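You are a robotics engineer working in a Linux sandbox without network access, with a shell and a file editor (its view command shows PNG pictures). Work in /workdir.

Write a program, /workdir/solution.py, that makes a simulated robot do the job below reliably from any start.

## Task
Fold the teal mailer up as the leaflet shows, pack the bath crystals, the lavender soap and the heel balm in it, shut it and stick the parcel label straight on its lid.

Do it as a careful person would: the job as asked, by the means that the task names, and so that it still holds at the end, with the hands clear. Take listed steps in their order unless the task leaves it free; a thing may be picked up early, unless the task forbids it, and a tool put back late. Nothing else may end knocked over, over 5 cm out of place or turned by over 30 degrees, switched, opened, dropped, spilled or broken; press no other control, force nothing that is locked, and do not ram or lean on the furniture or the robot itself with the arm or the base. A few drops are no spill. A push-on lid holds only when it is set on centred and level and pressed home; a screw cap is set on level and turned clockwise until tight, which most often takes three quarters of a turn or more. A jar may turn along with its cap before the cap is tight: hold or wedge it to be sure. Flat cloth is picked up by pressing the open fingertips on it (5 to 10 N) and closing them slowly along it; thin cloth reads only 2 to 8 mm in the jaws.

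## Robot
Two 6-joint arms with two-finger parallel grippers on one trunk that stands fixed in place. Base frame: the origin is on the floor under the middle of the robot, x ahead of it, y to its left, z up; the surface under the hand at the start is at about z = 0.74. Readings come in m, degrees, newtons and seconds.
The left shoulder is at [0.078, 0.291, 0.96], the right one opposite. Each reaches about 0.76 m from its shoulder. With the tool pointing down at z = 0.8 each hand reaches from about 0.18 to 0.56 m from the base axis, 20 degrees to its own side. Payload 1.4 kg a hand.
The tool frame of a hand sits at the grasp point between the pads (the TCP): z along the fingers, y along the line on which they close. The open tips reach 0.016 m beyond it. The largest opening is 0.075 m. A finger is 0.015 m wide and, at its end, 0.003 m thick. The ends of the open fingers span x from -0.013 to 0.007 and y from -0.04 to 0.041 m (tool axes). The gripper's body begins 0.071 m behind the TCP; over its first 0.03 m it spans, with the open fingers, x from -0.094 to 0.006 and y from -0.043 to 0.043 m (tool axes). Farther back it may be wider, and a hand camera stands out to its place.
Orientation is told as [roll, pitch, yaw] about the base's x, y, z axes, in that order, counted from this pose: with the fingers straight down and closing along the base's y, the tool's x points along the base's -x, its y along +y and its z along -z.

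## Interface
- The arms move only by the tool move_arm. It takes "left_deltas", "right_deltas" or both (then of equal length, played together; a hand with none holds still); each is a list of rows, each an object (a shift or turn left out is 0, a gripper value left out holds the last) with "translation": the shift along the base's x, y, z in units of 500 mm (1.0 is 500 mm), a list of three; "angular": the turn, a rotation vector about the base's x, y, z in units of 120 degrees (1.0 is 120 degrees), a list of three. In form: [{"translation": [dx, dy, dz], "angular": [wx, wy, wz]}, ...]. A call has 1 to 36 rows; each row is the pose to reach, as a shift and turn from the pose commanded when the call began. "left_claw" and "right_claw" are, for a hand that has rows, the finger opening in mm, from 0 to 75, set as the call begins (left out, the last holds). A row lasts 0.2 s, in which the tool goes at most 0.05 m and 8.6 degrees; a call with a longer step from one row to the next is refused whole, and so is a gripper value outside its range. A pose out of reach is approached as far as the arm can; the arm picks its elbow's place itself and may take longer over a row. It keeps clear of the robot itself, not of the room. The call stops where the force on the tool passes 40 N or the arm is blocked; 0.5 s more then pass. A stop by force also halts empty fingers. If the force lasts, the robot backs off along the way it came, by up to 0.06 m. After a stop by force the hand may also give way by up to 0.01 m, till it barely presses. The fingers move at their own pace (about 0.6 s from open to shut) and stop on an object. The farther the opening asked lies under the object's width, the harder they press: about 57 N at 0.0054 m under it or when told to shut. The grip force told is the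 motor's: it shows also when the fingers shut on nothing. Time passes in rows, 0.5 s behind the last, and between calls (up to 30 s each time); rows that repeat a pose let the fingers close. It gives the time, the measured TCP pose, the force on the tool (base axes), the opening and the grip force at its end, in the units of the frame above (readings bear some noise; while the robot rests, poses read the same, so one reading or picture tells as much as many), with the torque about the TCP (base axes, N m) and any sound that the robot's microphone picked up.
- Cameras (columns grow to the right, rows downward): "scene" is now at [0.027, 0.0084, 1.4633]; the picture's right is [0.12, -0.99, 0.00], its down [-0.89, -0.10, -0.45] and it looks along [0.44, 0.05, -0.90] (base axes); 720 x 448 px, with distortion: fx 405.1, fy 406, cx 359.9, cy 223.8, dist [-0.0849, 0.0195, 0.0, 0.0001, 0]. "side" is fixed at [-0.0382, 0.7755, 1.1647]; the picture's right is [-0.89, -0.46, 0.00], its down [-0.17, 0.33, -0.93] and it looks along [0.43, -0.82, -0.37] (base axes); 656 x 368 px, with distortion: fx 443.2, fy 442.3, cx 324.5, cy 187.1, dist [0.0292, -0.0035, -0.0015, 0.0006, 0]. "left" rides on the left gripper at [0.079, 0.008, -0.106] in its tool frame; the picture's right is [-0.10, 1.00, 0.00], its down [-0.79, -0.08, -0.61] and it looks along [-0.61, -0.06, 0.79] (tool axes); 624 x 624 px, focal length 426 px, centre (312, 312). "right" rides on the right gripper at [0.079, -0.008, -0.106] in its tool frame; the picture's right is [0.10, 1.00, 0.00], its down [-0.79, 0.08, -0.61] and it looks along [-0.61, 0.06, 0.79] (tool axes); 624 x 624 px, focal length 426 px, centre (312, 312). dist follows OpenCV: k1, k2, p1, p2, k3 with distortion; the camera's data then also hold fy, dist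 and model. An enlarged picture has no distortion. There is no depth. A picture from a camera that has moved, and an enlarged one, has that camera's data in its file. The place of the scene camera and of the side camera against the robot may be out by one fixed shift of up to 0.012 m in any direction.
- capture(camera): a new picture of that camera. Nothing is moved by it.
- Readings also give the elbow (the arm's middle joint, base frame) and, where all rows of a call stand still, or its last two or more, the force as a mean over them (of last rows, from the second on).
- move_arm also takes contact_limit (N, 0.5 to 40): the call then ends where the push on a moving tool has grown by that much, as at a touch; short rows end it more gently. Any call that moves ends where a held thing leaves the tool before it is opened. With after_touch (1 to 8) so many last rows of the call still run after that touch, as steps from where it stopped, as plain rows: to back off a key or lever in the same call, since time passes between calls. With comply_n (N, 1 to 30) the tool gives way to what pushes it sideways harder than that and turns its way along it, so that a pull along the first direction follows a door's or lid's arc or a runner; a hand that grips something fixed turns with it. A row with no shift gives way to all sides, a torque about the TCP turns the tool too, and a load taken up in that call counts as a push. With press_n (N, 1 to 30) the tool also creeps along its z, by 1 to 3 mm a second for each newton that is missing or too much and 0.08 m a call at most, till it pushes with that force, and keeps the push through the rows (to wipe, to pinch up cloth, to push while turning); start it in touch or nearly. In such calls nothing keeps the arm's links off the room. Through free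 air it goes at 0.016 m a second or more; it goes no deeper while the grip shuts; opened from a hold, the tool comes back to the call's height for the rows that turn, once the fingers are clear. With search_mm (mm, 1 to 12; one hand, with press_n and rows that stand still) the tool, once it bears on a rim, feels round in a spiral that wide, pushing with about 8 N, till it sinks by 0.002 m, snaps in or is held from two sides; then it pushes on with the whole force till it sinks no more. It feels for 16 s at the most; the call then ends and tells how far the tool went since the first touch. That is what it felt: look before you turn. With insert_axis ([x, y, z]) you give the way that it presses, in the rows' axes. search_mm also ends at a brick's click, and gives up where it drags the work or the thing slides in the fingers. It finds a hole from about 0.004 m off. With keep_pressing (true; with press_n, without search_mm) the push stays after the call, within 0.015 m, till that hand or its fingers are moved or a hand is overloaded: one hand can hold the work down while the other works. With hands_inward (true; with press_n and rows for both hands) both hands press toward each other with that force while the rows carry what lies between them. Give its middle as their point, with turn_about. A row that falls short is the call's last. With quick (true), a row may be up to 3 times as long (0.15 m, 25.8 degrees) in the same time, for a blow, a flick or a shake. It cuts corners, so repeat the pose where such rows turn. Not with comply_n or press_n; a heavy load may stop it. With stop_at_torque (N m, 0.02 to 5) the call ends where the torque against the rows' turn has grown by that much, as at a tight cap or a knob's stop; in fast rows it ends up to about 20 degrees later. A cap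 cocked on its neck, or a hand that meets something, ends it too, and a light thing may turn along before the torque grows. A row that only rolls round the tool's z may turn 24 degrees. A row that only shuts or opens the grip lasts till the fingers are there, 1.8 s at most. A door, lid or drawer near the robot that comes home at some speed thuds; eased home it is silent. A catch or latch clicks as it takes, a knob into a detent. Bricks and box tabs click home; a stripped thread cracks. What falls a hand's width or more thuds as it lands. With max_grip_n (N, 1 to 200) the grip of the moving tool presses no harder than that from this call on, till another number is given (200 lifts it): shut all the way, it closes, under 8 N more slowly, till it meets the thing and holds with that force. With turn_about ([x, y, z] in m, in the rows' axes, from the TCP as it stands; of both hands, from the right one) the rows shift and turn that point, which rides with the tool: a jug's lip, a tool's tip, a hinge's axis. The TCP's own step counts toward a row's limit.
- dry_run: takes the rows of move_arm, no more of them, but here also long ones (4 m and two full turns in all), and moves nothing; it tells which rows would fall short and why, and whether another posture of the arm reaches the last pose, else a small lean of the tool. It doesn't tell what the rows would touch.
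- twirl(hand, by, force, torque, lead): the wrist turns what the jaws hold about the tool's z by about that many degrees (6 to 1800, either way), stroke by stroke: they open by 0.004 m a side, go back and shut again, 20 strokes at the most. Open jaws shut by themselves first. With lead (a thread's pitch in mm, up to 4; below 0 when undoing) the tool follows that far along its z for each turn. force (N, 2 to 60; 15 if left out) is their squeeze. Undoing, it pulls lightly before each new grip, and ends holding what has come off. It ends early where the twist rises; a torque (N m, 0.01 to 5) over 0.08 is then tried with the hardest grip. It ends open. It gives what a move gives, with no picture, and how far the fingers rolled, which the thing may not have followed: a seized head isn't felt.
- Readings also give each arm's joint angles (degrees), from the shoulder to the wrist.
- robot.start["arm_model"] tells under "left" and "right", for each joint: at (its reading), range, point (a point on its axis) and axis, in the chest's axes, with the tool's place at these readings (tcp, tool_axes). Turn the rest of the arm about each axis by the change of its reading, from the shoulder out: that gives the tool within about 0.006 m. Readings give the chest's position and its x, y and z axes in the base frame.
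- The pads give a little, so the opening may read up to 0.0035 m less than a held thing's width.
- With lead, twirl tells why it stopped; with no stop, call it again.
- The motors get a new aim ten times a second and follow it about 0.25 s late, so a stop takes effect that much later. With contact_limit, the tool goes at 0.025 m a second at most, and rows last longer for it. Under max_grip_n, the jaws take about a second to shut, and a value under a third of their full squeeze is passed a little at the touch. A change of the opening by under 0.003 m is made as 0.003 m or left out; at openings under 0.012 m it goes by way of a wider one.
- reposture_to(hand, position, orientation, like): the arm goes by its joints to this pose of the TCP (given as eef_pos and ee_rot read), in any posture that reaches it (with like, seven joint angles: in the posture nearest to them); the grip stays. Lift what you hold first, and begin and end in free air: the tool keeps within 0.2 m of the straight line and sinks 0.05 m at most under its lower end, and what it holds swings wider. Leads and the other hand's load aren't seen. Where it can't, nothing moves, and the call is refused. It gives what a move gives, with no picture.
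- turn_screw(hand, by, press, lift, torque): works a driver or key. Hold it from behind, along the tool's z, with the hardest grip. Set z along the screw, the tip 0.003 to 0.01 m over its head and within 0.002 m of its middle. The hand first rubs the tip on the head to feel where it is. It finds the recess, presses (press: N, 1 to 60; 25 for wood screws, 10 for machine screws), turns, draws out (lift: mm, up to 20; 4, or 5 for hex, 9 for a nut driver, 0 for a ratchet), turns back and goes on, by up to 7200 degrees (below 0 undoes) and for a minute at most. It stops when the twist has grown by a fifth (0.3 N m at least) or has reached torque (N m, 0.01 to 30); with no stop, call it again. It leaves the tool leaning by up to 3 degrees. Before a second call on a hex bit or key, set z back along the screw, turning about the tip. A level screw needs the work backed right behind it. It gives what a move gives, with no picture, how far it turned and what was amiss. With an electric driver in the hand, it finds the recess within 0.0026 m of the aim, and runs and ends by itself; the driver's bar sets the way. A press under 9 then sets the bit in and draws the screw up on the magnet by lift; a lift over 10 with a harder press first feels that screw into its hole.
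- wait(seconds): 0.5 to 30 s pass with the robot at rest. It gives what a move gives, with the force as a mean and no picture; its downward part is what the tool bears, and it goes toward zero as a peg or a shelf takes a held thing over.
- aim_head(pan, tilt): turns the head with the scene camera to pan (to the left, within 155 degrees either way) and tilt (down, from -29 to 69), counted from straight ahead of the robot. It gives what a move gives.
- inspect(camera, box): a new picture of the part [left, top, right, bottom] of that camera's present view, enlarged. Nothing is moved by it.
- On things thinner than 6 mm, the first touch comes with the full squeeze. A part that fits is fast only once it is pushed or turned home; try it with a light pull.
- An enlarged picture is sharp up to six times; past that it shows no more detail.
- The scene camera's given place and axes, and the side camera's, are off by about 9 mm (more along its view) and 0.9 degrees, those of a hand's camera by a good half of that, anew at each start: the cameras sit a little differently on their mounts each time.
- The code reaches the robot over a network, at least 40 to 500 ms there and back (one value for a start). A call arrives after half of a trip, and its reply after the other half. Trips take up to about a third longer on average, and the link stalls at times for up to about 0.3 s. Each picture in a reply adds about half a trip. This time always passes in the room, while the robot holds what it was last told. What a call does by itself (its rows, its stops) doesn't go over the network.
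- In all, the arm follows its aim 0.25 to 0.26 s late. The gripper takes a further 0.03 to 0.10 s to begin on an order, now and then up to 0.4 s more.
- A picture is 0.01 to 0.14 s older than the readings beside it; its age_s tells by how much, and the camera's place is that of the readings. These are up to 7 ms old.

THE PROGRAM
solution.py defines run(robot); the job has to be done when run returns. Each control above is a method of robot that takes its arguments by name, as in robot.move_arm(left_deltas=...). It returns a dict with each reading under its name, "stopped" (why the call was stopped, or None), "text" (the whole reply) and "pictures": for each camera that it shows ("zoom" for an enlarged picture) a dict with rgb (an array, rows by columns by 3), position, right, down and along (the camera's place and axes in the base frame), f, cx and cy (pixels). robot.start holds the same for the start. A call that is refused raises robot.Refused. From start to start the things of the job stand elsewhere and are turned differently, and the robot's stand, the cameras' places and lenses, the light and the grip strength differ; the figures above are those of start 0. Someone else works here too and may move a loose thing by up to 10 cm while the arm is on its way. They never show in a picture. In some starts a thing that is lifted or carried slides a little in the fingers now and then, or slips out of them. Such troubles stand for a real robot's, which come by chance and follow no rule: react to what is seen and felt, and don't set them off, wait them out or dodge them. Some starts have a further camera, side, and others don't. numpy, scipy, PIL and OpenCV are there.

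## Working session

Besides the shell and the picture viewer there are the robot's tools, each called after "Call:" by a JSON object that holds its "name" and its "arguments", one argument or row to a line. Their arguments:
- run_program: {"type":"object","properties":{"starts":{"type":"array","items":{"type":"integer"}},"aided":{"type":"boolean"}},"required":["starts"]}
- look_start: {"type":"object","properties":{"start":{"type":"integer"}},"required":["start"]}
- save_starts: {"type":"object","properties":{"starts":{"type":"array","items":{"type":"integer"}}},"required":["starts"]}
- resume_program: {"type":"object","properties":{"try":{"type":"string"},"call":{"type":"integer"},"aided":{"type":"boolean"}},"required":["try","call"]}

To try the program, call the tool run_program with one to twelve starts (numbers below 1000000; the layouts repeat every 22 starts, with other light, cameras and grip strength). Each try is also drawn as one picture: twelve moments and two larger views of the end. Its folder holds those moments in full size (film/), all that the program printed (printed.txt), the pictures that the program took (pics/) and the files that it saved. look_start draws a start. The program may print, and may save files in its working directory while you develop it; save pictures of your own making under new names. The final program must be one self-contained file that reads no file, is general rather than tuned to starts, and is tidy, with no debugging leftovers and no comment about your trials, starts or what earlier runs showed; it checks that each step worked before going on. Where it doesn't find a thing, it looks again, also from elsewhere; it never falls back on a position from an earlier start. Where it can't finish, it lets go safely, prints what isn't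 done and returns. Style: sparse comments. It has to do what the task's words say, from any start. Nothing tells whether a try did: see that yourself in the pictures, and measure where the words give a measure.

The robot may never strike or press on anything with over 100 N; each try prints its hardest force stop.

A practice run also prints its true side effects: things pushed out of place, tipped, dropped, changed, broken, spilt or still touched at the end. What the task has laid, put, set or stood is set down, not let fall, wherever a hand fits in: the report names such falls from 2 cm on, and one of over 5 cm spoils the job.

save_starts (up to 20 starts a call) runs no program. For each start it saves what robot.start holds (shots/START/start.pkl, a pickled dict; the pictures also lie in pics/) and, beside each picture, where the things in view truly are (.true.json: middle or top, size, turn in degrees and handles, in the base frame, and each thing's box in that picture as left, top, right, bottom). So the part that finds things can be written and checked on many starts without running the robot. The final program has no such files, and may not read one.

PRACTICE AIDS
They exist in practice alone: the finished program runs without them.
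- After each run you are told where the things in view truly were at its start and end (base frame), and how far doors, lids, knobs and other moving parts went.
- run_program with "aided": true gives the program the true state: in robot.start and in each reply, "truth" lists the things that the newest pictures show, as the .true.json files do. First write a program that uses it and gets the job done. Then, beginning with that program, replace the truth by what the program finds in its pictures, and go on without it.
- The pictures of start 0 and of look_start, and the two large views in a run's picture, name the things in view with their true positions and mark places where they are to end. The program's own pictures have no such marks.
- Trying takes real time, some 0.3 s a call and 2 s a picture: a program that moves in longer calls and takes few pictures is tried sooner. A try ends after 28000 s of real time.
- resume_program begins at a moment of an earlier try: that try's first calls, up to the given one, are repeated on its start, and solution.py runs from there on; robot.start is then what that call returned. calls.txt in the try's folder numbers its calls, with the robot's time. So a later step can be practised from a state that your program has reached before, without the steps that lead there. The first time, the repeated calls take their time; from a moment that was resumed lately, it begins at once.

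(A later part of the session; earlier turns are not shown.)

```bash
cd /workdir; cat src/75_pack.py src/80_label.py src/90_run.py; cat dev/devrun.py
```

```text
# Strips (u from, u to, half width) that the mailer and the hands take up: just over the table, and up to the feeder's top.
FLAT = [(-.122, .122, .149), (-.06, .06, .229), (.122, .292, .14)]
EARS_LOW, EARS_HIGH = FLAT + [(.06, .11, .185)], FLAT + [(-.03, .07, .27), (.04, .125, .238)]
ROLL_LOW, ROLL_HIGH = FLAT + [(-.14, .02, .315)], FLAT + [(-.15, .047, .365), (.04, .08, .25)]
BOX = [(-.07, .07, .12)]
# Where each carton goes (v, z): the smallest lies on the largest, so that the lid's wings find the floor free.
PACKING = {'bath crystals': (.032, CARD), 'lavender soap': (-.034, CARD), 'heel balm': (.03, CARD + .016)}
LEAN = 30


def gap(block, zones):
    """How far a block is from zones, each of them strips round a mailer at some x, y and yaw."""
    rim = block.rim() * LEVEL
    return min(Block(vec(x, y, 0) + yawed(yaw)[:, 0] * (a + b) / 2, yaw, vec(b - a, 2 * v, 0)).gaps(rim).min()
               for strips, (x, y, yaw) in zones for a, b, v in strips)


def sweep(start, end):
    return [(FLAT, place) for place in np.linspace(start, end, 6)]


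class Packer(Shutter):
    """Makes room on the table and puts the cartons in the box."""

    def __init__(self, robot):
        super().__init__(robot)
        self.zones, self.loose, self.sightings, self.carried = [], list(PACKING), {}, None

    def see_label(self):
        self.clear()
        for head in HEAD_POSES:
            rough = spot_label(self.overview(head))
            label = rough and fit_label(self.closer(rough.foot, .16), rough)
            if label:
                self.link.obstacles = [Block(label.at(.034, 0, -FEEDER[2]), label.yaw, FEEDER),
                                       Block(label.at(0, 0, -FEEDER[2]), label.yaw, LABEL + UP * FEEDER[2])]
                return label
        raise Trouble('the label was not found')

    def see_carton(self, name):
        self.clear()
        if (name, self.link.moves) not in self.sightings:
            self.sightings[name, self.link.moves] = self.seek_carton(name)
        return self.sightings[name, self.link.moves]

    def seek_carton(self, name):
        for head in HEAD_POSES:
            rough = find_carton(self.overview(head), name, slack=.003)
            if rough:
                return find_carton(self.closer(rough.foot, .16), name) or rough
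        for arm in self.arms.values():
            carton = find_carton(arm.look(), name, slack=.003)
            if carton:
                return carton
        raise Trouble(f'the {name} was not found')

    def plan_places(self):
        """Places for the ears, the side walls and the packing: well on the table, in reach and clear of the feeder."""
        def best(start, rows, strips, wish):
            def cost(place):
                tight = [max(.015 - gap(block, zones), 0) for block in self.link.obstacles for zones in ([(strips, place)], sweep(start, place)[2:])]
                return 15 * sum(tight) + norm((place - wish) * (2, 1, 0))

            return min((vec(x, y, 0) for x in rows for y in np.arange(0, .121, .01)), key=cost)

        self.see_label()
        self.observe()
        edge, now = bare_table(self.view)[1], vec(self.state['x'], self.state['y'], self.state['yaw'])
        rows = np.arange(.34, max(.415, edge + .1), .01)
        ears = best(now, [x for x in rows if x > max(.375, edge + .085) and not .112 < x - edge < .135], EARS_HIGH, (.39, .02, 0))
        walls = best(ears, rows[rows > edge + .065], ROLL_HIGH, ears - (.01, 0, 0))
        box = vec(max(.39, edge + .07), 0, 0)
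        self.zones = [(BOX, box), (EARS_LOW, ears), (ROLL_LOW, walls), *sweep(now, ears), *sweep(ears, walls)]
        self.note('places', edge, ears, walls, box)
        return ears[:2], walls[:2], box[:2]

    def grip(self, arm, carton, yaw, lean):
        """The pose that holds a carton across its width, if the hand can get there."""
        p, R = carton.foot + yawed(yaw) @ vec(-.005, 0, .008), yawed(yaw) @ grip_axes(0, lean)
        if arm.reaches(*[(p + UP * lift, R) for lift in (0, .025, .05)], (self.above(arm, p, R, .13), R), spare=9):
            return p, R

    def stance(self, arm, carton, leans):
        """A yaw and a lean with which the hand can take the carton, or None."""
        outward = carton.foot - arm.points[0]
        yaws = sorted((carton.yaw, carton.yaw + 180), key=lambda yaw: -yawed(yaw)[:, 0] @ outward)
        return next(((yaw, lean) for lean in leans for yaw in yaws if self.grip(arm, carton, yaw, lean)), None)

    def pick(self, arm, name, carton, yaw, lean):
        p, R = self.grip(arm, carton, yaw, lean)
        self.hover(arm, p + UP * .05, R, .075)
        seen = find_carton(arm.look(), name, slack=.003)
        self.note('pick', name, carton.foot, carton.yaw, seen and seen.foot - carton.foot, seen and seen.yaw)
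        pose = seen and norm(seen.foot - carton.foot) < .03 and self.grip(arm, seen, yaw + wrapped(seen.yaw - yaw, 180), lean)
        if not pose:
            raise Trouble(f'the {name} is not where it was')
        p, R = pose
        arm.line((p + UP * .025, R), (p, R), step=.012, tolerance=.002)
        self.nip(arm, carton.size[1], 10)
        self.carried = arm, carton, p, R
        self.rise(arm)
        self.holding(arm, carton)

    def holding(self, arm, carton):
        if abs(arm.width() - carton.size[1]) > .006:
            raise Trouble('the carton slipped out of the fingers')

    def put(self, arm, carton, p, R, play):
        self.holding(arm, carton)
        arm.line((p + UP * .006, R), step=.012, tolerance=.002)
        arm.push((p, R, -UP))
        arm.stay(3, opening=carton.size[1] + play)
        self.carried = None
        arm.line((p + UP * .08, R), step=.015, tolerance=.02)

    def withdraw(self):
        """A carton that is still in the fingers goes back to where it was taken."""
        if self.carried:
            (arm, carton, p, R), self.carried = self.carried, None
            if abs(arm.width() - carton.size[1]) < .006:
                if norm(arm.pose()[0] - p) > .03:
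                    self.rise(arm)
                    self.sidestep(arm)
                    self.hover(arm, p + UP * .03, R)
                self.put(arm, carton, p, R, .016)
        super().withdraw()

    def room_for(self, name):
        """How far each cell of GRID is from the table's rim and from the things on it."""
        cells = np.dstack([GRID, np.full(GRID.shape[:2], TABLE)])
        blocks = self.link.obstacles + [self.see_carton(other) for other in self.loose if other != name]
        return np.min([bare_table(self.overview())[0], *(block.gaps(cells) for block in blocks)], 0)

    def free_spot(self, arm, carton, lean, room):
        """The nearest place on the bare table that is out of the way and handy for packing."""
        cells = GRID[::4, ::4][room[::4, ::4] > .07]
        for x, y in sorted(cells[cells[:, 1] * arm.side > .15], key=lambda cell: norm(cell - (.42, .38 * arm.side)))[:400]:
            yaw = degrees(np.arctan2(y - arm.points[0][1], x - arm.points[0][0]))
            spot = Block((x, y, TABLE), yaw, carton.size)
            if gap(spot, self.zones) > .035 and self.grip(arm, spot, yaw, LEAN) and self.grip(arm, spot, yaw, lean):
                return spot
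        raise Trouble('there is no free place for a carton')

    def drag(self, arm, carton, room):
        """Draw a far carton nearer with the fingertips on its top."""
        heading = degrees(np.arctan2(*(carton.foot - arm.points[0])[1::-1]))
        top = carton.at(0, 0, carton.size[2])

        def free(shift):
            for k in np.linspace(0, 1, 6):
                rim = Block(carton.foot + shift * k, carton.yaw, carton.size + .02).rim()
                cells = np.round((rim[carton.gaps(rim) > .02, :2] - GRID[0, 0]) / CELL).astype(int)
                if (ndimage.map_coordinates(room, cells.T, order=0) == 0).any():
                    return False
            return True

        shifts = [-yawed(heading + angle)[:, 0] * length for length in np.arange(.04, .25, .02) for angle in (0, 20, -20, 40, -40, 60, -60)]
        shift = next((shift for shift in shifts if free(shift) and self.stance(
            arm, Block(carton.foot + shift * (1 - .025 / norm(shift)), carton.yaw, carton.size), (LEAN, 15, 0))), None)
        if shift is None:
            raise Trouble('there is no room to draw a carton nearer')

        def course(lean):
            R = yawed(heading) @ grip_axes(0, lean)
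            tip = top + UP * .007 * sin(radians(lean)) - R[:, 0] * LEVEL * .007
            return [(tip + UP * .02, R)] + [(tip + shift * k, R, -UP * 4, np.eye(3)) for k in (0, .25, .5, .75, 1, 1)]

        stops = arm.choose(course, (20, 30, 40, 50))
        self.hover(arm, *stops[0], .025)
        arm.follow(stops[1:], 3, LEVEL)

    def set_aside(self, name, carton):
        arm = self.arms[1 if carton.foot[1] > self.state['y'] else -1]
        stance, room = self.stance(arm, carton, (LEAN, 15, 0, 42)), self.room_for(name)
        if not stance:
            return self.drag(arm, carton, room)
        spot = self.free_spot(arm, carton, stance[1], room)
        self.note('aside', name, stance, spot.foot)
        self.pick(arm, name, carton, *stance)
        p, R = self.grip(arm, spot, spot.yaw, stance[1])
        self.hover(arm, p + UP * .03, R)
        self.put(arm, carton, p, R, .016)

    def make_room(self):
        def blocking():
            cartons = sorted(((name, self.see_carton(name)) for name in CARTONS), key=lambda item: item[1].foot[0])
            return next((item for item in cartons if gap(item[1], self.zones) < .02), None)

        self.until('a carton lies in the way', lambda: not blocking(), lambda: self.set_aside(*blocking()), 8)

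    def in_box(self, name):
        """Whether a carton is seen in its place, behind the front wall and clear of the side walls."""
        self.observe()
        pic, (_, width, height) = self.closer(self.at(0, 0), .24), CARTONS[name][0]
        u, v = np.mgrid[-.027:.056:.001, -.089:.089:.001]
        points = self.at(0, 0, PACKING[name][1] + height) + u[..., None] * self.way(1, 0) + v[..., None] * self.way(0, 1)
        seen = sample(carton_mask(pic, name).astype(np.float32), project(pic, points)) > .5
        patches = ndimage.label(ndimage.binary_opening(seen, np.ones((2, 2))))[0]
        across = v[patches == np.bincount(patches[patches > 0], minlength=2)[1:].argmax() + 1]
        self.note('in box', name, len(across), across.min(initial=1), across.max(initial=-1))
        return len(across) > 120 and np.ptp(across) > width / 2

    def stow(self, name):
        carton, (v, z) = self.see_carton(name), PACKING[name]
        if Block(self.at(0, 0), self.state['yaw'], vec(.12, .2, .06)).gaps(carton.foot) == 0:
            raise Trouble(f'the {name} lies askew on the mailer')
        arm = self.arms[1 if carton.foot[1] > self.state['y'] else -1]
        stance, R = self.stance(arm, carton, [LEAN]), self.axes(0, LEAN)
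        if not stance:
            return self.set_aside(name, carton)
        self.pick(arm, name, carton, *stance)
        arm.swing(self.at(-.035, .24 * arm.side, .13), R)
        arm.line((self.at(-.03, v, .12), R), (self.at(-.006, v, .085), R), step=.02)
        self.put(arm, carton, self.at(-.005, v, z + .008), R, .009)

    def pack(self, place):
        self.zones = self.zones[:1]
        for name in PACKING:
            self.shift_box(*place)
            self.until(f'the {name} is not in the mailer', lambda: self.in_box(name), lambda: self.stow(name), 6)
            self.loose.remove(name)


LABEL_V = -.017


def pinch_axes(yaw, pitch, skew=0):
    """The jaws close on a sheet that runs away at this yaw and pitch; the camera is on the right."""
    sheet = yawed(yaw) @ turn(vec(0, radians(pitch), 0)) @ yawed(skew)
    return tool_axes(sheet[:, 0], -sheet[:, 1])


class Labeller(Packer):
    """Peels the label off the feeder and sticks it on the shut lid."""

    def peel(self, label):
        """Take the label by its overhang and lift it off; tells how the hand is turned against it."""
        arm = self.arms[-1]

        def path(stance):
            R = pinch_axes(label.yaw, *stance)
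            return [(label.at(u - .04, 0, z), R, stance[1]) for u, z in
                    ((-.04, .05), (-.035, .01), (0, 0), (.002, .02), (.008, .04), (.016, .06), (.02, .09), (-.02, .12))]

        obstacles, self.link.obstacles = self.link.obstacles, []
        stops = arm.choose(path, [(pitch, skew) for skew in (0, -10, 10, -20, 20, -28) for pitch in (28, 34, 22)])
        poses, self.link.obstacles = [stop[:2] for stop in stops], obstacles
        self.hover(arm, *poses[0], .026)
        arm.line(poses[1], tolerance=.002)
        arm.line(poses[2], step=.008, tolerance=.0015)
        arm.stay(8, opening=0, max_grip_n=15)
        arm.push(*poses[3:], step=.005)
        return stops[0][2]

    def lay(self, skew):
        """Lay the hanging label down from its far end, pin it with the other hand and draw the fingers out."""
        right, left = self.arms[-1], self.arms[1]
        R, upright = pinch_axes(self.state['yaw'], 24, skew), self.axes(-90, 0, -25)

        def at(u, z):
            return self.at(u, LABEL_V, LID_TOP + z)

        right.swing(at(-.024, .12), R)
        right.line((at(-.024, .075), R), tolerance=.002)
        right.push((at(-.024, .046), R), *[(at(.052 - .089 * cos(a), .089 * sin(a)), R) for a in radians([26, 20, 12, 6, 2.5])], step=.004)
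        self.hover(left, at(.018, .012), upright, .05)
        left.push((at(.018, 0), upright, -UP * 10))
        left.stay(3)
        left.push((at(.018, .01), upright), (at(.005, .01), upright), (at(.005, 0), upright, -UP * 14))
        left.stay(2)
        p = at(-.037, .004) + R[:, 1] * np.sign(R[2, 1]) * .008
        right.push((p, R), opening=.016, step=.003)
        right.stay(3)
        right.push((p + self.way(-.016, 0), R), (p + self.way(-.035, 0, .003), R), step=.003)
        right.line((p + self.way(-.035, 0, .05), R), (p + self.way(-.02, -.15, .08), R), tolerance=.03)
        self.clear()

    def rub(self):
        """Press the label down all over."""
        arm, R = self.arms[1], self.axes(-90, 0, -20)
        for count, (u, v) in enumerate((u, v) for u in (0, -.018, .018) for v in (0, -.026, .026)):
            p = self.at(u, LABEL_V + v, LID_TOP)
            if not count:
                self.hover(arm, p + UP * .01, R, .045)
            arm.push((p + UP * .008, R), (p, R), (p, R, -UP * 9), (p, R, -UP * 9), (p, R), (p + UP * .008, R))

    def label_on_lid(self):
        """Where the label lies on the lid (u, v, yaw), or None."""
        self.observe()
        label = fit_label(self.closer(self.at(0, 0, LID_TOP), .24), Block(self.at(0, LABEL_V, LID_TOP), self.state['yaw'], LABEL))
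        if label:
            u, v, _ = (label.foot - self.at(0, 0)) @ yawed(self.state['yaw'])
            self.note('label', u, v, label.yaw - self.state['yaw'])
            return u, v, label.yaw - self.state['yaw']

    def stick(self, place):
        def work():
            self.shift_box(*place)
            self.lay(self.peel(self.see_label()))

        self.until('the label is not on the lid', self.label_on_lid, work)
        self.rub()
        u, _, yaw = self.label_on_lid() or (1, 0, 0)
        if abs(u) > .012 or abs(yaw) > 5:
            raise Trouble('the label does not lie straight on the lid')


def run(robot):
    job = Labeller(robot)
    todo = ['fold the mailer', 'pack the cartons', 'shut the lid', 'stick the label on']
    try:
        job.calibrate()
        ears, walls, box = job.plan_places()
        job.make_room()
        for step in (lambda: job.fold(ears, walls), lambda: job.pack(box), lambda: job.close(box), lambda: job.stick(box)):
            step()
            todo.pop(0)
        job.clear()
    except (Trouble, robot.Refused) as trouble:
        print(f'Stopped: {trouble}. Not done: {", ".join(todo)}.')
        with contextlib.suppress(Trouble, robot.Refused):
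            job.withdraw()

import os, pickle, sys, time, json, traceback
np.set_printoptions(precision=4, suppress=True, linewidth=200)
SHORT={'front wall':'front','back wall':'back','outer wall':'outer','wall top':'top','inner wall':'inner','lid wing':'wing'}
def tname(n):
    n=n[12:]; tag=''
    if n.startswith('left '): n,tag=n[5:],'L'
    if n.startswith('right '): n,tag=n[6:],'R'
    return SHORT.get(n,'tuck' if 'tuck' in n or 'flap' in n else n)+tag
def tstate(truth):
    s={}
    for t in truth:
        if t['name']=='teal mailer': s.update(x=t['centre'][0],y=t['centre'][1],yaw=wrapped(t['yaw']+90),tilt=t['tilt'],z=t['centre'][2]-.741)
        if 'now' in t: s[tname(t['name'])]=t['now']
    for t in truth:
        for w,k in(('front',1),('back',-1)):
            if t['name'].endswith(w+' ear') and 'axis' in t:
                a=np.array(t['axis']); a=a*np.sign(a[2]) if abs(a[2])>.3 else None
                if a is not None and w not in s: s[w]=90+k*np.degrees(np.arcsin(a[0]))
    for t in truth:
        if t['name'].endswith('lid wing') and 'lid' not in s and 'yaw' in s:
            a=np.array(t['axis'])@yawed(s['yaw'])*(1 if 'left' in t['name'] else -1); s['lid']=-np.degrees(np.arctan2(a[0],a[2]))+90-s.get('back',90)
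    return s
ONLY=None
def brief(s):
    s={k:v for k,v in s.items() if not(k[:-1] in('front ear','back ear','outer','top','inner') or k in('front','back')) or abs(v-90)>3.5 or ONLY}
    o='(%.0f,%.0f,%.1f'%(s['x']*1e3,s['y']*1e3,s['yaw']) if 'x' in s else '('
    if s.get('tilt'): o+=' tilt%d'%s['tilt']
    return o+') '+' '.join('%s=%.0f'%(k.replace('front ear','fe').replace('back ear','be'),v) for k,v in sorted(s.items()) if k not in("x","y","z","yaw","tilt") and abs(v)>1.5 and (ONLY is None or k in ONLY))
_call=Link.call
def _logged(self,name,**args):
    r=_call(self,name,**args); self.n=getattr(self,'n',0)+1
    if 'truth' in r: self.truth=r['truth']
    job=self.job
    if name=='move_arm' and job.verbose:
        for a in job.arms.values():
            if a.name+'_deltas' in args:
                F=yawed(job.state['yaw']) if job.state else np.eye(3); o=job.at(0,0) if job.state else 0
                L=lambda p:'%.0f,%.0f,%.0f'%tuple(F.T@(p-o)*1e3)
                extra=[l for l in r['text'].split('\n') if not l.startswith(('left_','right_','time_s','chest','head','left joints','right joints','stopped','stops so'))]
                print(self.n,a.name[0],L(a.pose(a.goal)[0]),'at',L(a.pose()[0]),'F%.0f,%.0f,%.0f'%tuple(F.T@a.force()),'w%.1f'%(a.width()*1e3),(r['stopped'] or '')[:120],*([np.round(degrees(a.aim-a.read()+np.r_[a.force(),r[a.name+'_torque']-np.cross(a.pose()[1][:,2]*TIP,a.force())]@a.chain(a.read())[2]/STIFFNESS),1)] if job.verbose==2 else []),brief(tstate(getattr(self,'truth',[]))),*extra)
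    return r
Link.call=_logged
def _note(self,*w):
    if w[0] in QUIET: return
    if w[0]=='dump':
        _,name,A,F,Ls=w; k=np.argmax(Ls); self.dump=' line %.2f@%d fit-ok %d..%d'%(Ls[k],A[k],*A[F>F.max()-.003][[0,-1]])
        pickle.dump((w,self.state,self.head_error,tstate(getattr(self.link,'truth',[]))),open('gauge%d.pkl'%self.link.n,'wb')); return
    T=tstate(getattr(self.link,'truth',[])); extra=''
    if w[0] in('observe','track'):
        if T and 'x' in T:
            S=w[1]; e=(S['x']-T['x'],S['y']-T['y'],wrapped(S['yaw']-T['yaw']))
            e=np.array(e); e,self.e0=e-getattr(self,'e0',0),e
            if np.hypot(*e[:2])<.004 and abs(e[2])<2 and (w[3]>1.06 if len(w)>3 else w[2]>.5): return
            w=(w[0],brief({k:S[k] for k in('x','y','yaw')}),*w[2:],'TRUE',T)
        else:
            if (w[3]>1.06 if len(w)>3 else w[2]>.5): return
    if w[0]=='angle': extra='true %s @(%.0f,%.0f,%.0f)'%(T.get(w[1]),self.state['x']*1e3,self.state['y']*1e3,self.state['yaw'])+self.__dict__.pop('dump','')
    if w[0]=='TROUBLE': extra=brief(T)
    print(getattr(self.link,'n',0),' '.join(('%.3f'%x if isinstance(x,float) else brief(x) if isinstance(x,dict) else str(x)) for x in w),extra)
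QUIET=['survey','adjust']
Cell.note=_note
def save(job,name):
    job.ck=name
    d={k:v for k,v in job.__dict__.items() if k not in('link','arms','shots')}
    arms={s:{k:v for k,v in a.__dict__.items() if k!='link'} for s,a in job.arms.items()}
    d['_link']=dict(obstacles=[(b.foot,b.yaw,b.size) for b in job.link.obstacles],moves=job.link.moves); d['sightings']={}; d['view']=None; d['taken']=(d['taken'][0],-1)
    pickle.dump((d,arms,job.link.n,job.link.last),open('ck_%s.pkl'%name,'wb'))
    print('CK',name,job.link.n,'| est',brief(job.state),'| true',brief(tstate(getattr(job.link,'truth',[]))))
def begin(robot,cls):
    if 'arm_model' in robot.start and robot.start['time_s']<.5:
        job=cls(robot); job.link.n=0
    else:
        d,arms,n,last=pickle.load(open('/workdir/runs/'+RESUME,'rb'))
        job=cls.__new__(cls); job.__dict__.update(d); job.link=Link(robot); job.link.n=n; job.arms={}; job.link.__dict__.update(d.get('_link',{})); job.link.obstacles=[Block(*b) for b in job.link.obstacles]
        if 'left_joint angles' not in robot.start: job.link.last=last
        for s,v in arms.items():
            a=job.arms[s]=Arm.__new__(Arm); a.lever=np.zeros(3); a.__dict__.update(v); a.link=job.link; job.link.arms.append(a)
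    job.__dict__.setdefault('carried',None); job.link.job=job; job.verbose=False; job.link.truth=robot.start.get('truth',[])
    return job
def zoom(job,cam='side',P=(0,0,.03),half=110):
    n=int(os.getcwd().split('start')[1].split('_')[0])
    pic=pickle.load(open('/workdir/shots/%d/start.pkl'%(n%22),'rb'))['pictures'][cam] if cam!='scene' else job.scene_pose
    u=project(pic,job.at(*P)); H,W=pic['rgb'].shape[:2]
    job.link.call('inspect',camera=cam,box=[max(0,int(u[0]-half)),max(0,int(u[1]-half*.6)),min(W,int(u[0]+half)),min(H,int(u[1]+half*.6))])

def things(job):
    for t in job.link.truth:
        if t['name'] in CARTONS or t['name']=='parcel label':
            print('   T',t['name'],np.round((np.array(t['centre'])-job.at(0,0))@yawed(job.state['yaw'])*1e3),round(t['yaw']-job.state['yaw']),t['tilt'])
def whole(robot,stop=None,verbose=(),job=None):
    job=job or begin(robot,Labeller); t0=time.time()
    def prep(): job.places=job.plan_places(); job.make_room()
    steps=[('cal',job.calibrate),('room',prep),('fold',lambda:job.fold(*job.places[:2])),('pack',lambda:job.pack(job.places[2])),
           ('close',lambda:job.close(job.places[2])),('stick',lambda:job.stick(job.places[2]))]
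    names=[s[0] for s in steps]; done=getattr(job,'stage',-1)
    try:
        for i,(name,f) in enumerate(steps):
            if i<=done: continue
            job.verbose=name in verbose
            f(); job.stage=i; save(job,name)
            if name in('pack','stick'): things(job)
            if name==stop: break
        print('DONE',job.link.n,'t=%.0f'%job.link.last['time_s'],'real %.0f'%(time.time()-t0))
    except (Trouble,robot.Refused) as e:
        print('FAILED',job.link.n,repr(e),brief(tstate(job.link.truth))); print(''.join(traceback.format_tb(e.__traceback__)[-4:])[-900:]); things(job)

def wrap(cls,name,only,ck=None,verbose=True):
    f=getattr(cls,name)
    def g(self,*a,**k):
        global ONLY
        if ck: save(self,ck+('%d'%self.link.n if os.path.exists('ck_%s.pkl'%ck) else ''))
        self.verbose=verbose; ONLY=only
        try: return f(self,*a,**k)
        finally: self.verbose=False; ONLY=None
    setattr(cls,name,g)

def logged(robot,job=None,**k):
    so=sys.stdout; sys.stdout=open('log.txt','w',buffering=1)
    try: whole(robot,job=job,**k)
    except Exception: print('FAILED crash'); traceback.print_exc(file=sys.stdout)
    sys.stdout=so
    print(''.join(l[:150]+'\n' for l in open('log.txt').read().split('\n') if 'DONE' in l or 'FAILED' in l))
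```

```bash
cd /workdir; for s in 4 3; do echo == $s; grep -n "angle\|CK\|pry\|TROUBLE\|seat" runs/092_start$s/log.txt | cut -c1-230 | head -40; done
```

```text
== 4
2:CK cal 49 | est (451,89,34.2)  | true (464,93,34.0) 
8:CK room 99 | est (451,89,34.2)  | true (464,93,34.0) 
9:134 angle front -1.054 true None @(410,22,3)
10:145 pry front 2 3 
11:148 angle front 13.843 true None @(413,22,3)
12:179 angle front 82.000 true 83.3 @(416,24,1) line 0.47@82 fit-ok 66..124
13:179 angle front earL 1.077 true -1.1 @(416,24,1)
14:207 angle front earL 92.000 true 90.8 @(416,24,1) line 0.50@92 fit-ok -10..124
15:207 angle front earR 0.312 true -1.1 @(416,24,1)
16:234 angle front earR 92.000 true 90.1 @(418,23,2) line 0.51@92 fit-ok -10..124
17:234 angle back earL -1.356 true 0.7 @(418,23,2)
18:242 pry back earL 2 2 
19:245 angle back earL 14.661 true 16.7 @(418,26,2)
20:277 angle back earL 96.000 true 95.0 @(418,26,2) line 0.36@96 fit-ok 92..124
21:277 angle back earR -2.411 true None @(418,26,2)
22:285 pry back earR 2 2 
23:288 angle back earR 15.503 true None @(419,23,1)
24:320 angle back earR 94.000 true None @(419,23,1) line 0.43@94 fit-ok 92..124
25:349 angle innerL -0.850 true 0.0 @(398,20,-0)
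26:357 pry innerL 2 2 
27:360 angle innerL 11.017 true 12.5 @(398,22,0)
28:360 angle innerR -0.409 true -0.0 @(398,22,0)
29:368 pry innerR 2 2 
30:371 angle innerR 12.459 true 14.1 @(398,20,0)
31:CK wall 371 | est (398,20,0.0) beL=96 beR=94 front=82 innerL=11 innerR=12 | true (411,22,0.0) beL=95 front=77 innerL=12 innerR=14
96:436 seat 0.009 29.800 0 
111:450 seat 0.009 31.900 0 
127:465 seat 0.009 35.800 0 
163:501 seat 0.008 27.300 0 
178:515 seat 0.008 30.200 0 
194:530 seat 0.008 32.500 0 
231:567 seat 0.008 28.700 0 
245:580 seat 0.008 31.200 0 
261:595 seat 0.008 34.300 0 
268:601 TROUBLE the tabs of a side wall did not click home (415,15,3.0) front=82 innerR=14
269:CK wall606 606 | est (399,14,2.7) beL=96 beR=94 front=82 innerL=11 innerR=12 | true (411,14,1.0) back=41 front=81 innerL=71 innerR=14 outerL=51 topL=35
312:649 seat 0.061 19.700 0 
315:651 seat 0.061 17.300 0 
318:653 seat 0.061 17.900 0 
346:680 seat 0.000 0.900 0 
== 3
1:CK cal 50 | est (432,48,-30.4)  | true (436,49,-30.0) 
5:57 TROUBLE the heel balm is not where it was (436,49,-30.0) 
8:CK room 89 | est (432,48,-30.4)  | true (436,49,-30.0) 
9:137 angle front 0.555 true None @(417,21,-4)
10:148 pry front 2 3 
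11:151 angle front 15.930 true None @(417,21,-4)
12:183 angle front 82.000 true 83.68468443064262 @(421,22,-5) line 0.48@82 fit-ok 66..124
13:197 angle front earL 0.516 true -1.9 @(418,20,-3)
14:224 angle front earL 90.000 true 90.5 @(417,21,-3) line 0.52@90 fit-ok -10..124
15:224 angle front earR -0.108 true -1.9 @(417,21,-3)
16:253 angle front earR 92.000 true 90.6 @(417,20,-3) line 0.48@92 fit-ok -10..124
17:253 angle back earL -1.843 true -0.0 @(417,20,-3)
18:261 pry back earL 2 2 
19:264 angle back earL 14.850 true 17.9 @(418,24,-3)
20:296 angle back earL 96.000 true 97.2 @(418,24,-3) line 0.33@96 fit-ok 94..124
21:296 angle back earR -1.958 true None @(418,24,-3)
22:305 pry back earR 2 2 
23:308 angle back earR 14.497 true None @(418,22,-3)
24:340 angle back earR 94.000 true None @(418,22,-3) line 0.38@94 fit-ok 88..124
25:356 angle innerL -0.741 true 0.0 @(408,22,-1)
26:364 pry innerL 2 2 
27:367 angle innerL 12.453 true 14.6 @(408,25,-1)
28:367 angle innerR 0.515 true 0.1 @(408,25,-1)
29:375 pry innerR 2 2 
30:378 angle innerR 11.768 true 13.5 @(408,22,-1)
31:CK wall 378 | est (408,22,-0.6) beL=96 beR=94 front=82 innerL=12 innerR=12 | true (411,22,-1.0) beL=97 front=79 innerL=15 innerR=14
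93:440 seat 0.009 28.000 0 
107:453 seat 0.009 32.500 0 
123:468 seat 0.009 34.000 0 
163:508 seat 0.009 31.600 0 
179:523 seat 0.009 31.700 2 
194:CK wall537 537 | est (412,17,-0.6) beR=94 innerR=12 | true (414,21,0.0) innerR=13
225:569 seat 0.018 7.700 0 
228:571 seat 0.017 7.800 0 
231:573 seat 0.015 5.700 0 
272:613 seat 0.009 29.200 2 
287:CK fold 631 | est (415,27,1.6)  | true (417,26,2.0) 
297:CK pack 717 | est (389,4,-0.3)  | true (391,3,0.0) 
302:717 angle wingL 0.421 true 0.8 @(389,4,-0)
303:750 angle wingL 96.000 true 95.5 @(388,5,-1) line 0.44@96 fit-ok 96..124
```

```bash
cd /workdir; for s in 3 2; do echo == $s; awk '/CK tilt/{f=1} f{print}' runs/092_start$s/log.txt | cut -c1-130 | head -48; done
```

```text
== 3
CK tilt 833 | est (379,3,0.5) lid=19 tuck=78 wingL=96 wingR=96 | true (381,3,1.0) lid=18 wingL=90 wingR=95
834 l 17,3,200 at 17,6,200 F-3,1,-1 w44.4  (381,3,1.0) lid=17 tuck=73
835 l 17,3,183 at 18,2,188 F-0,1,-0 w44.4  (381,3,1.0) lid=17 tuck=73
836 l 17,3,183 at 18,4,185 F-0,0,1 w44.4  (381,3,1.0) lid=17 tuck=73
837 l 11,3,165 at 10,4,169 F1,-1,1 w44.4  (381,3,1.0) lid=20 tuck=80
838 l -2,3,155 at -2,5,157 F1,-1,3 w44.4  (381,3,1.0) lid=28 tuck=86
839 l -13,3,143 at -13,4,144 F0,-1,1 w44.4  (381,3,1.0) lid=36 tuck=88
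840 l -22,3,130 at -24,4,130 F1,-2,2 w44.5  (381,3,1.0) lid=41 tuck=92
841 l -23,3,120 at -20,3,118 F-2,1,2 w62.2  (380,3,1.0) lid=39 tuck=100
842 l -21,3,108 at -17,3,111 F0,-0,4 w75.0  (380,3,1.0) lid=35 tuck=102
843 l -24,3,104 at -18,1,107 F1,-2,4 w75.0  (380,3,1.0) lid=37 tuck=104
844 l -24,3,104 at -19,1,106 F2,0,3 w75.0  (380,3,1.0) lid=38 tuck=104
845 l -20,3,97 at -19,1,102 F1,-1,6 w75.0  (380,3,1.0) lid=40 tuck=106
846 l -20,3,97 at -18,1,101 F1,-1,6 w75.0  (380,3,1.0) lid=40 tuck=106
847 l -16,3,94 at -16,2,97 F1,-1,5 w71.3  (380,3,1.0) lid=42 tuck=112
848 l -13,3,91 at -12,2,94 F1,-1,5 w68.0  (379,3,1.0) lid=39 tuck=118
849 l -11,3,89 at -6,2,92 F1,-2,4 w62.0  (377,3,1.0) lid=34 tuck=124
850 l -12,3,86 at -7,2,90 F2,-1,6 w62.2  (377,3,1.0) lid=36 tuck=125
851 l -13,3,82 at -8,2,87 F0,-1,6 w62.2  (377,3,1.0) lid=40 tuck=125
852 l -13,3,78 at -10,2,84 F2,-1,6 w62.2  (377,3,1.0) lid=43 tuck=125
853 l -14,3,74 at -10,2,81 F0,-0,6 w62.2  (377,3,1.0) lid=46 tuck=125
854 l -14,3,71 at -11,1,78 F1,0,8 w62.2  (377,3,1.0) lid=49 tuck=125
855 l -15,3,67 at -11,2,74 F0,-1,6 w62.2  (377,3,1.0) lid=52 tuck=126
856 l -25,3,76 at -8,2,85 F-1,2,6 w63.3  (377,3,1.0) lid=39 tuck=124
857 l -32,3,79 at -11,1,88 F0,1,7 w75.0  (377,3,1.0) lid=33 tuck=110
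858 l -33,3,74 at -10,1,85 F2,-0,9 w75.0  (377,3,1.0) lid=34 tuck=112
859 l -34,3,68 at -10,1,81 F2,1,12 w75.0  (377,3,1.0) lid=36 tuck=114
860 l -34,3,64 at -8,1,77 F1,2,14 w75.0  (377,3,1.0) lid=37 tuck=117
861 l -34,3,63 at -7,1,71 F2,2,15 w75.0  (377,3,1.0) lid=40 tuck=122
862 l -34,3,63 at -7,1,71 F1,2,15 w75.0  (377,3,1.0) lid=40 tuck=122
863 l -34,3,63 at -6,-1,75 F-0,3,6 w75.0  (373,2,1.0) lid=37 tuck=121
864 l -34,3,140 at -36,9,136 F1,0,-4 w75.0  (359,13,4.0 tilt17) lid=10 tuck=115
867 observe (289,581,-49.1)  0.200 0.438 TRUE (250,419,94.0 tilt22) lid=10 tuck=115 wingL=90 wingR=95 
870 observe (268,581,-47.7)  0.021 0.294 TRUE (250,420,95.0 tilt22) lid=10 tuck=115 wingL=90 wingR=95 
873 observe (379,3,0.5)  0.000 0.000 TRUE (251,420,94.0 tilt22) lid=10 tuck=115 wingL=90 wingR=95 
876 observe (318,639,-39.4)  0.055 0.468 TRUE (251,420,94.0 tilt22) lid=10 tuck=114 wingL=90 wingR=95 
FAILED 876 Trouble('the mailer was not seen as it should be') (251,420,94.0 tilt22) lid=10 tuck=114 wingL=90 wingR=95
  File "solution.py", line 823, in until
    while not done():
              ~~~~^^
  File "solution.py", line 1410, in <lambda>
    self.until('the lid is not shut', lambda: self.lid_angle() > 86,
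                                              ~~~~~~~~~~~~~~^^
  File "solution.py", line 1377, in lid_angle
    self.observe('lid', rivals=[{'lid': lid} for lid in range(-15, 50, 18)] + [{'lid': 91, 'tuck': 89}])
    ~~~~~~~~~~~~^^^^^^^^^^^^^^^^^^^^^^^^^^^^^^^^^^^^^^^^^^^^^^^^^^^^^^^^^^^^^^^^^^^^^^^^^^^^^^^^^^^^^^^^
  File "solution.py", line 882, in observe
    raise Trouble('the mailer was not seen as it should be')
== 2
CK tilt 727 | est (372,-0,-0.3) lid=18 tuck=80 wingL=94 wingR=96 | true (374,3,0.0) lid=17 topL=86 wingL=92 wingR=94
728 l 20,3,200 at 19,8,199 F-4,2,-0 w44.0  (374,3,0.0) lid=16 tuck=73
729 l 20,3,184 at 21,2,189 F1,-0,0 w44.0  (374,3,0.0) lid=16 tuck=73
730 l 20,3,184 at 20,2,183 F1,-1,1 w44.0  (374,3,0.0) lid=16 tuck=73
731 l 13,3,165 at 11,4,165 F1,-1,3 w44.0  (374,3,0.0) lid=19 tuck=85
732 l 0,3,155 at -1,4,155 F1,-2,2 w44.0  (374,3,0.0) lid=26 tuck=88
733 l -11,3,143 at -12,4,143 F1,-0,2 w44.2  (374,3,0.0) lid=34 tuck=89
734 l -21,3,129 at -22,3,131 F2,-1,2 w44.2  (374,3,0.0) lid=39 tuck=91
735 l -22,3,118 at -21,3,120 F-2,1,2 w62.4  (374,3,0.0) lid=40 tuck=92
736 l -20,3,106 at -18,1,107 F-0,-0,3 w75.0  (374,3,0.0) lid=41 tuck=99
737 l -24,3,104 at -18,1,102 F2,-1,3 w75.0  (374,3,0.0) lid=43 tuck=102
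738 l -24,3,104 at -19,1,103 F2,-0,1 w75.0  (374,3,0.0) lid=43 tuck=102
739 l -20,3,97 at -20,1,100 F2,-2,4 w75.0  (374,3,0.0) lid=45 tuck=102
740 l -20,3,97 at -20,1,99 F1,-2,4 w75.0  (374,3,0.0) lid=46 tuck=102
741 l -16,3,94 at -20,1,95 F1,-3,5 w71.4  (373,3,0.0) lid=48 tuck=107
742 l -13,3,91 at -17,4,90 F-0,-2,3 w65.8  (371,3,1.0) lid=52 tuck=114
743 l -11,3,89 at -14,4,89 F-0,-1,5 w59.7  (370,4,1.0) lid=51 tuck=122
744 l -12,3,86 at -13,4,84 F0,-2,4 w60.2  (370,4,1.0) lid=54 tuck=126
745 l -13,3,82 at -13,4,81 F-1,-1,4 w60.2  (370,4,1.0) lid=57 tuck=126
746 l -13,3,78 at -15,4,77 F1,-2,4 w60.2  (370,4,1.0) lid=60 tuck=126
747 l -14,3,74 at -15,5,74 F-2,-2,5 w60.2  (370,4,1.0) lid=64 tuck=126
748 l -14,3,71 at -15,4,70 F-1,-0,5 w60.2  (370,4,1.0) lid=67 tuck=125
749 l -15,3,67 at -15,5,66 F-0,-1,4 w60.3  (371,4,1.0) lid=71 tuck=125
750 l -25,3,76 at -16,5,76 F-1,1,4 w62.2  (371,4,1.0) lid=62 tuck=122
751 l -32,3,79 at -22,3,79 F-2,1,3 w75.0  (371,4,0.0) lid=62 tuck=106
752 l -33,3,74 at -25,3,74 F2,-1,5 w75.0  (371,4,0.0) lid=70 tuck=103
753 l -34,3,68 at -31,3,64 F3,-1,6 w75.0  (369,5,1.0) lid=86 tuck=94
754 l -34,3,64 at -31,3,63 F2,-1,6 w75.0  (369,5,1.0) lid=87 tuck=93
755 l -34,3,63 at -33,3,58 F2,0,13 w75.0  (369,5,1.0) lid=91 tuck=88
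756 l -34,3,63 at -33,3,58 F1,-0,12 w75.0  (369,5,1.0) lid=91 tuck=88
757 l -34,3,63 at -30,2,61 F2,-1,3 w75.0  (369,5,1.0) lid=91 tuck=88
758 l -34,3,140 at -34,1,138 F-1,1,-1 w75.0  (369,5,1.0) lid=91 tuck=88
765 side [(np.float64(0.4864864864864865), np.float64(50.59531677716868)), (np.float64(0.6813725490196079), np.float64(72.45717252
768 angle lid 90.909 true 92.29055920240958 @(367,2,-0)
CK close 768 | est (367,2,-0.2) lid=91 tuck=89 wingL=94 wingR=96 | true (369,5,1.0) lid=92 topL=86 wingL=92
814 observe (391,-6,-0.5)  0.710 0.893 TRUE (393,-3,0.0) lid=92 topL=86 wingR=94 
815 label 0.005 -0.021 0.154 
830 observe (391,-6,-0.6)  0.720 0.898 TRUE (393,-3,0.0) lid=92 topL=86 wingR=94 
831 label 0.005 -0.021 0.217 
CK stick 831 | est (391,-6,-0.6) lid=91 tuck=89 wingL=94 wingR=96 | true (393,-3,0.0) lid=92 topL=86 wingR=94
   T bath crystals [ 4. 36. 11.] 0 0
   T lavender soap [ -7. -30.  11.] 179 0
   T heel balm [ 5. 31. 27.] 1 0
   T parcel label [ 10. -18.  65.] -89 2
DONE 831 t=1722 real 2178
```

```bash
cd /workdir; for s in 1 6 7 8; do echo == $s; awk '/CK tilt/{f=1} f{print}' runs/092_start$s/log.txt | cut -c1-130 | sed -n '1p;8p;10p;14p;17p;20p;23,27p'; done; grep -n "CARTONS =" -A4 src/35_things.py
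```

```text
== 1
CK tilt 763 | est (379,-3,2.9) lid=20 tuck=76 wingL=96 wingR=92 | true (376,10,5.0) lid=19 topL=86 wingL=91 wingR=91
770 l -22,3,131 at -24,4,131 F0,-2,2 w43.9  (376,10,5.0) lid=43 tuck=88
772 l -22,3,109 at -20,3,110 F0,0,3 w75.1  (376,10,5.0) lid=42 tuck=96
776 l -20,3,97 at -22,3,100 F0,-1,4 w75.1  (376,10,5.0) lid=47 tuck=100
779 l -11,3,89 at -13,4,88 F-1,-1,4 w60.2  (374,10,5.0) lid=53 tuck=123
782 l -13,3,78 at -13,3,77 F-1,0,4 w60.5  (376,10,5.0) lid=62 tuck=124
785 l -15,3,67 at -16,3,66 F-2,-0,2 w60.9  (376,10,5.0) lid=71 tuck=124
786 l -25,3,76 at -15,4,78 F-3,1,4 w64.3  (377,11,5.0) lid=62 tuck=119
787 l -32,3,79 at -19,3,80 F-2,2,4 w75.1  (378,11,5.0) lid=62 tuck=106
788 l -33,3,74 at -24,2,72 F2,-1,5 w75.1  (378,11,5.0) lid=75 tuck=101
789 l -34,3,68 at -32,4,63 F1,0,4 w75.1  (371,11,6.0) lid=88 tuck=92
== 6
CK tilt 775 | est (378,1,0.8) lid=19 tuck=76 wingL=92 wingR=96 | true (384,-2,1.0) lid=18 wingL=91 wingR=95
782 l -24,3,121 at -22,3,121 F-2,2,4 w61.9  (384,-2,1.0) lid=41 tuck=92
784 l -24,3,104 at -21,1,104 F2,-0,2 w74.9  (384,-2,1.0) lid=45 tuck=100
788 l -16,3,94 at -18,3,95 F0,-2,3 w72.3  (384,-2,1.0) lid=50 tuck=107
791 l -12,3,86 at -13,3,87 F0,-1,6 w61.9  (383,-1,0.0) lid=54 tuck=123
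794 l -14,3,74 at -15,5,75 F-1,-1,6 w62.1  (383,-1,0.0) lid=63 tuck=123
797 l -25,3,76 at -16,4,76 F-1,2,5 w63.2  (385,-1,0.0) lid=65 tuck=120
798 l -32,3,79 at -21,2,78 F-0,2,4 w74.9  (385,-1,0.0) lid=66 tuck=105
799 l -33,3,74 at -25,1,72 F2,1,5 w74.9  (385,-1,0.0) lid=76 tuck=101
800 l -34,3,68 at -30,0,65 F3,-1,6 w74.9  (382,-1,0.0) lid=86 tuck=94
801 l -34,3,64 at -32,1,62 F1,0,8 w74.9  (382,-1,0.0) lid=89 tuck=90
== 7
CK tilt 791 | est (376,1,0.4) lid=20 tuck=76 wingL=92 wingR=94 | true (385,-2,0.0) lid=19 wingL=91 wingR=93
798 l -24,3,121 at -22,4,121 F-2,1,2 w62.1  (385,-2,0.0) lid=42 tuck=90
800 l -24,3,104 at -22,1,105 F1,-1,4 w75.1  (385,-2,0.0) lid=47 tuck=96
804 l -16,3,94 at -20,3,94 F0,-1,4 w71.3  (384,-2,1.0) lid=53 tuck=104
807 l -12,3,86 at -13,3,85 F-2,0,6 w60.2  (383,-2,1.0) lid=57 tuck=124
810 l -14,3,74 at -15,4,75 F-1,-1,6 w60.2  (385,-2,1.0) lid=68 tuck=123
813 l -25,3,76 at -15,3,77 F-1,1,4 w62.9  (386,-2,1.0) lid=66 tuck=119
814 l -32,3,79 at -19,2,80 F0,1,4 w75.1  (387,-1,1.0) lid=66 tuck=104
815 l -33,3,74 at -24,1,72 F2,-0,5 w75.1  (386,-1,1.0) lid=77 tuck=100
816 l -34,3,68 at -33,4,64 F1,0,6 w75.1  (379,1,0.0) lid=89 tuck=90
817 l -34,3,64 at -34,3,62 F2,-0,8 w75.1  (379,1,0.0) lid=91 tuck=88
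== 8
CK tilt 800 | est (377,-2,0.6) lid=21 tuck=80 wingL=92 wingR=94 | true (370,6,1.0) innerL=94 lid=19 topL=85 wingL=90 wingR=93
807 l -22,3,118 at -19,4,115 F-1,0,3 w62.2  (370,6,1.0) lid=42 tuck=96
809 l -24,3,104 at -19,1,103 F2,-2,3 w75.0  (370,6,1.0) lid=44 tuck=101
813 l -16,3,94 at -19,2,94 F0,-1,3 w72.2  (370,6,1.0) lid=49 tuck=106
816 l -12,3,86 at -15,4,86 F-0,-1,3 w60.8  (368,6,1.0) lid=56 tuck=119
819 l -14,3,74 at -15,4,72 F-1,-2,3 w60.8  (369,6,1.0) lid=67 tuck=121
822 l -25,3,76 at -17,4,77 F-2,1,2 w64.3  (370,7,1.0) lid=63 tuck=116
823 l -32,3,79 at -20,4,80 F1,0,2 w75.0  (371,7,1.0) lid=63 tuck=104
824 l -33,3,74 at -24,3,75 F1,0,5 w75.0  (371,7,1.0) lid=70 tuck=103
825 l -34,3,68 at -32,5,63 F2,-1,3 w75.0  (366,9,1.0) lid=87 tuck=93
826 l -34,3,64 at -33,5,59 F2,0,8 w75.0  (366,9,1.0) lid=91 tuck=88
1:CARTONS = {'heel balm': (vec(.070, .040, .016), 49), 'bath crystals': (vec(.085, .052, .016), 28),
2-           'lavender soap': (vec(.075, .048, .017), 261)}
3-LABEL = vec(.100, .076, 0)
4-FEEDER = vec(.118, .120, .075)
5-CORNERS = vec(*[(u, v, z) for u in (-.5, .5) for v in (-.5, .5) for z in (0, 1)])
```

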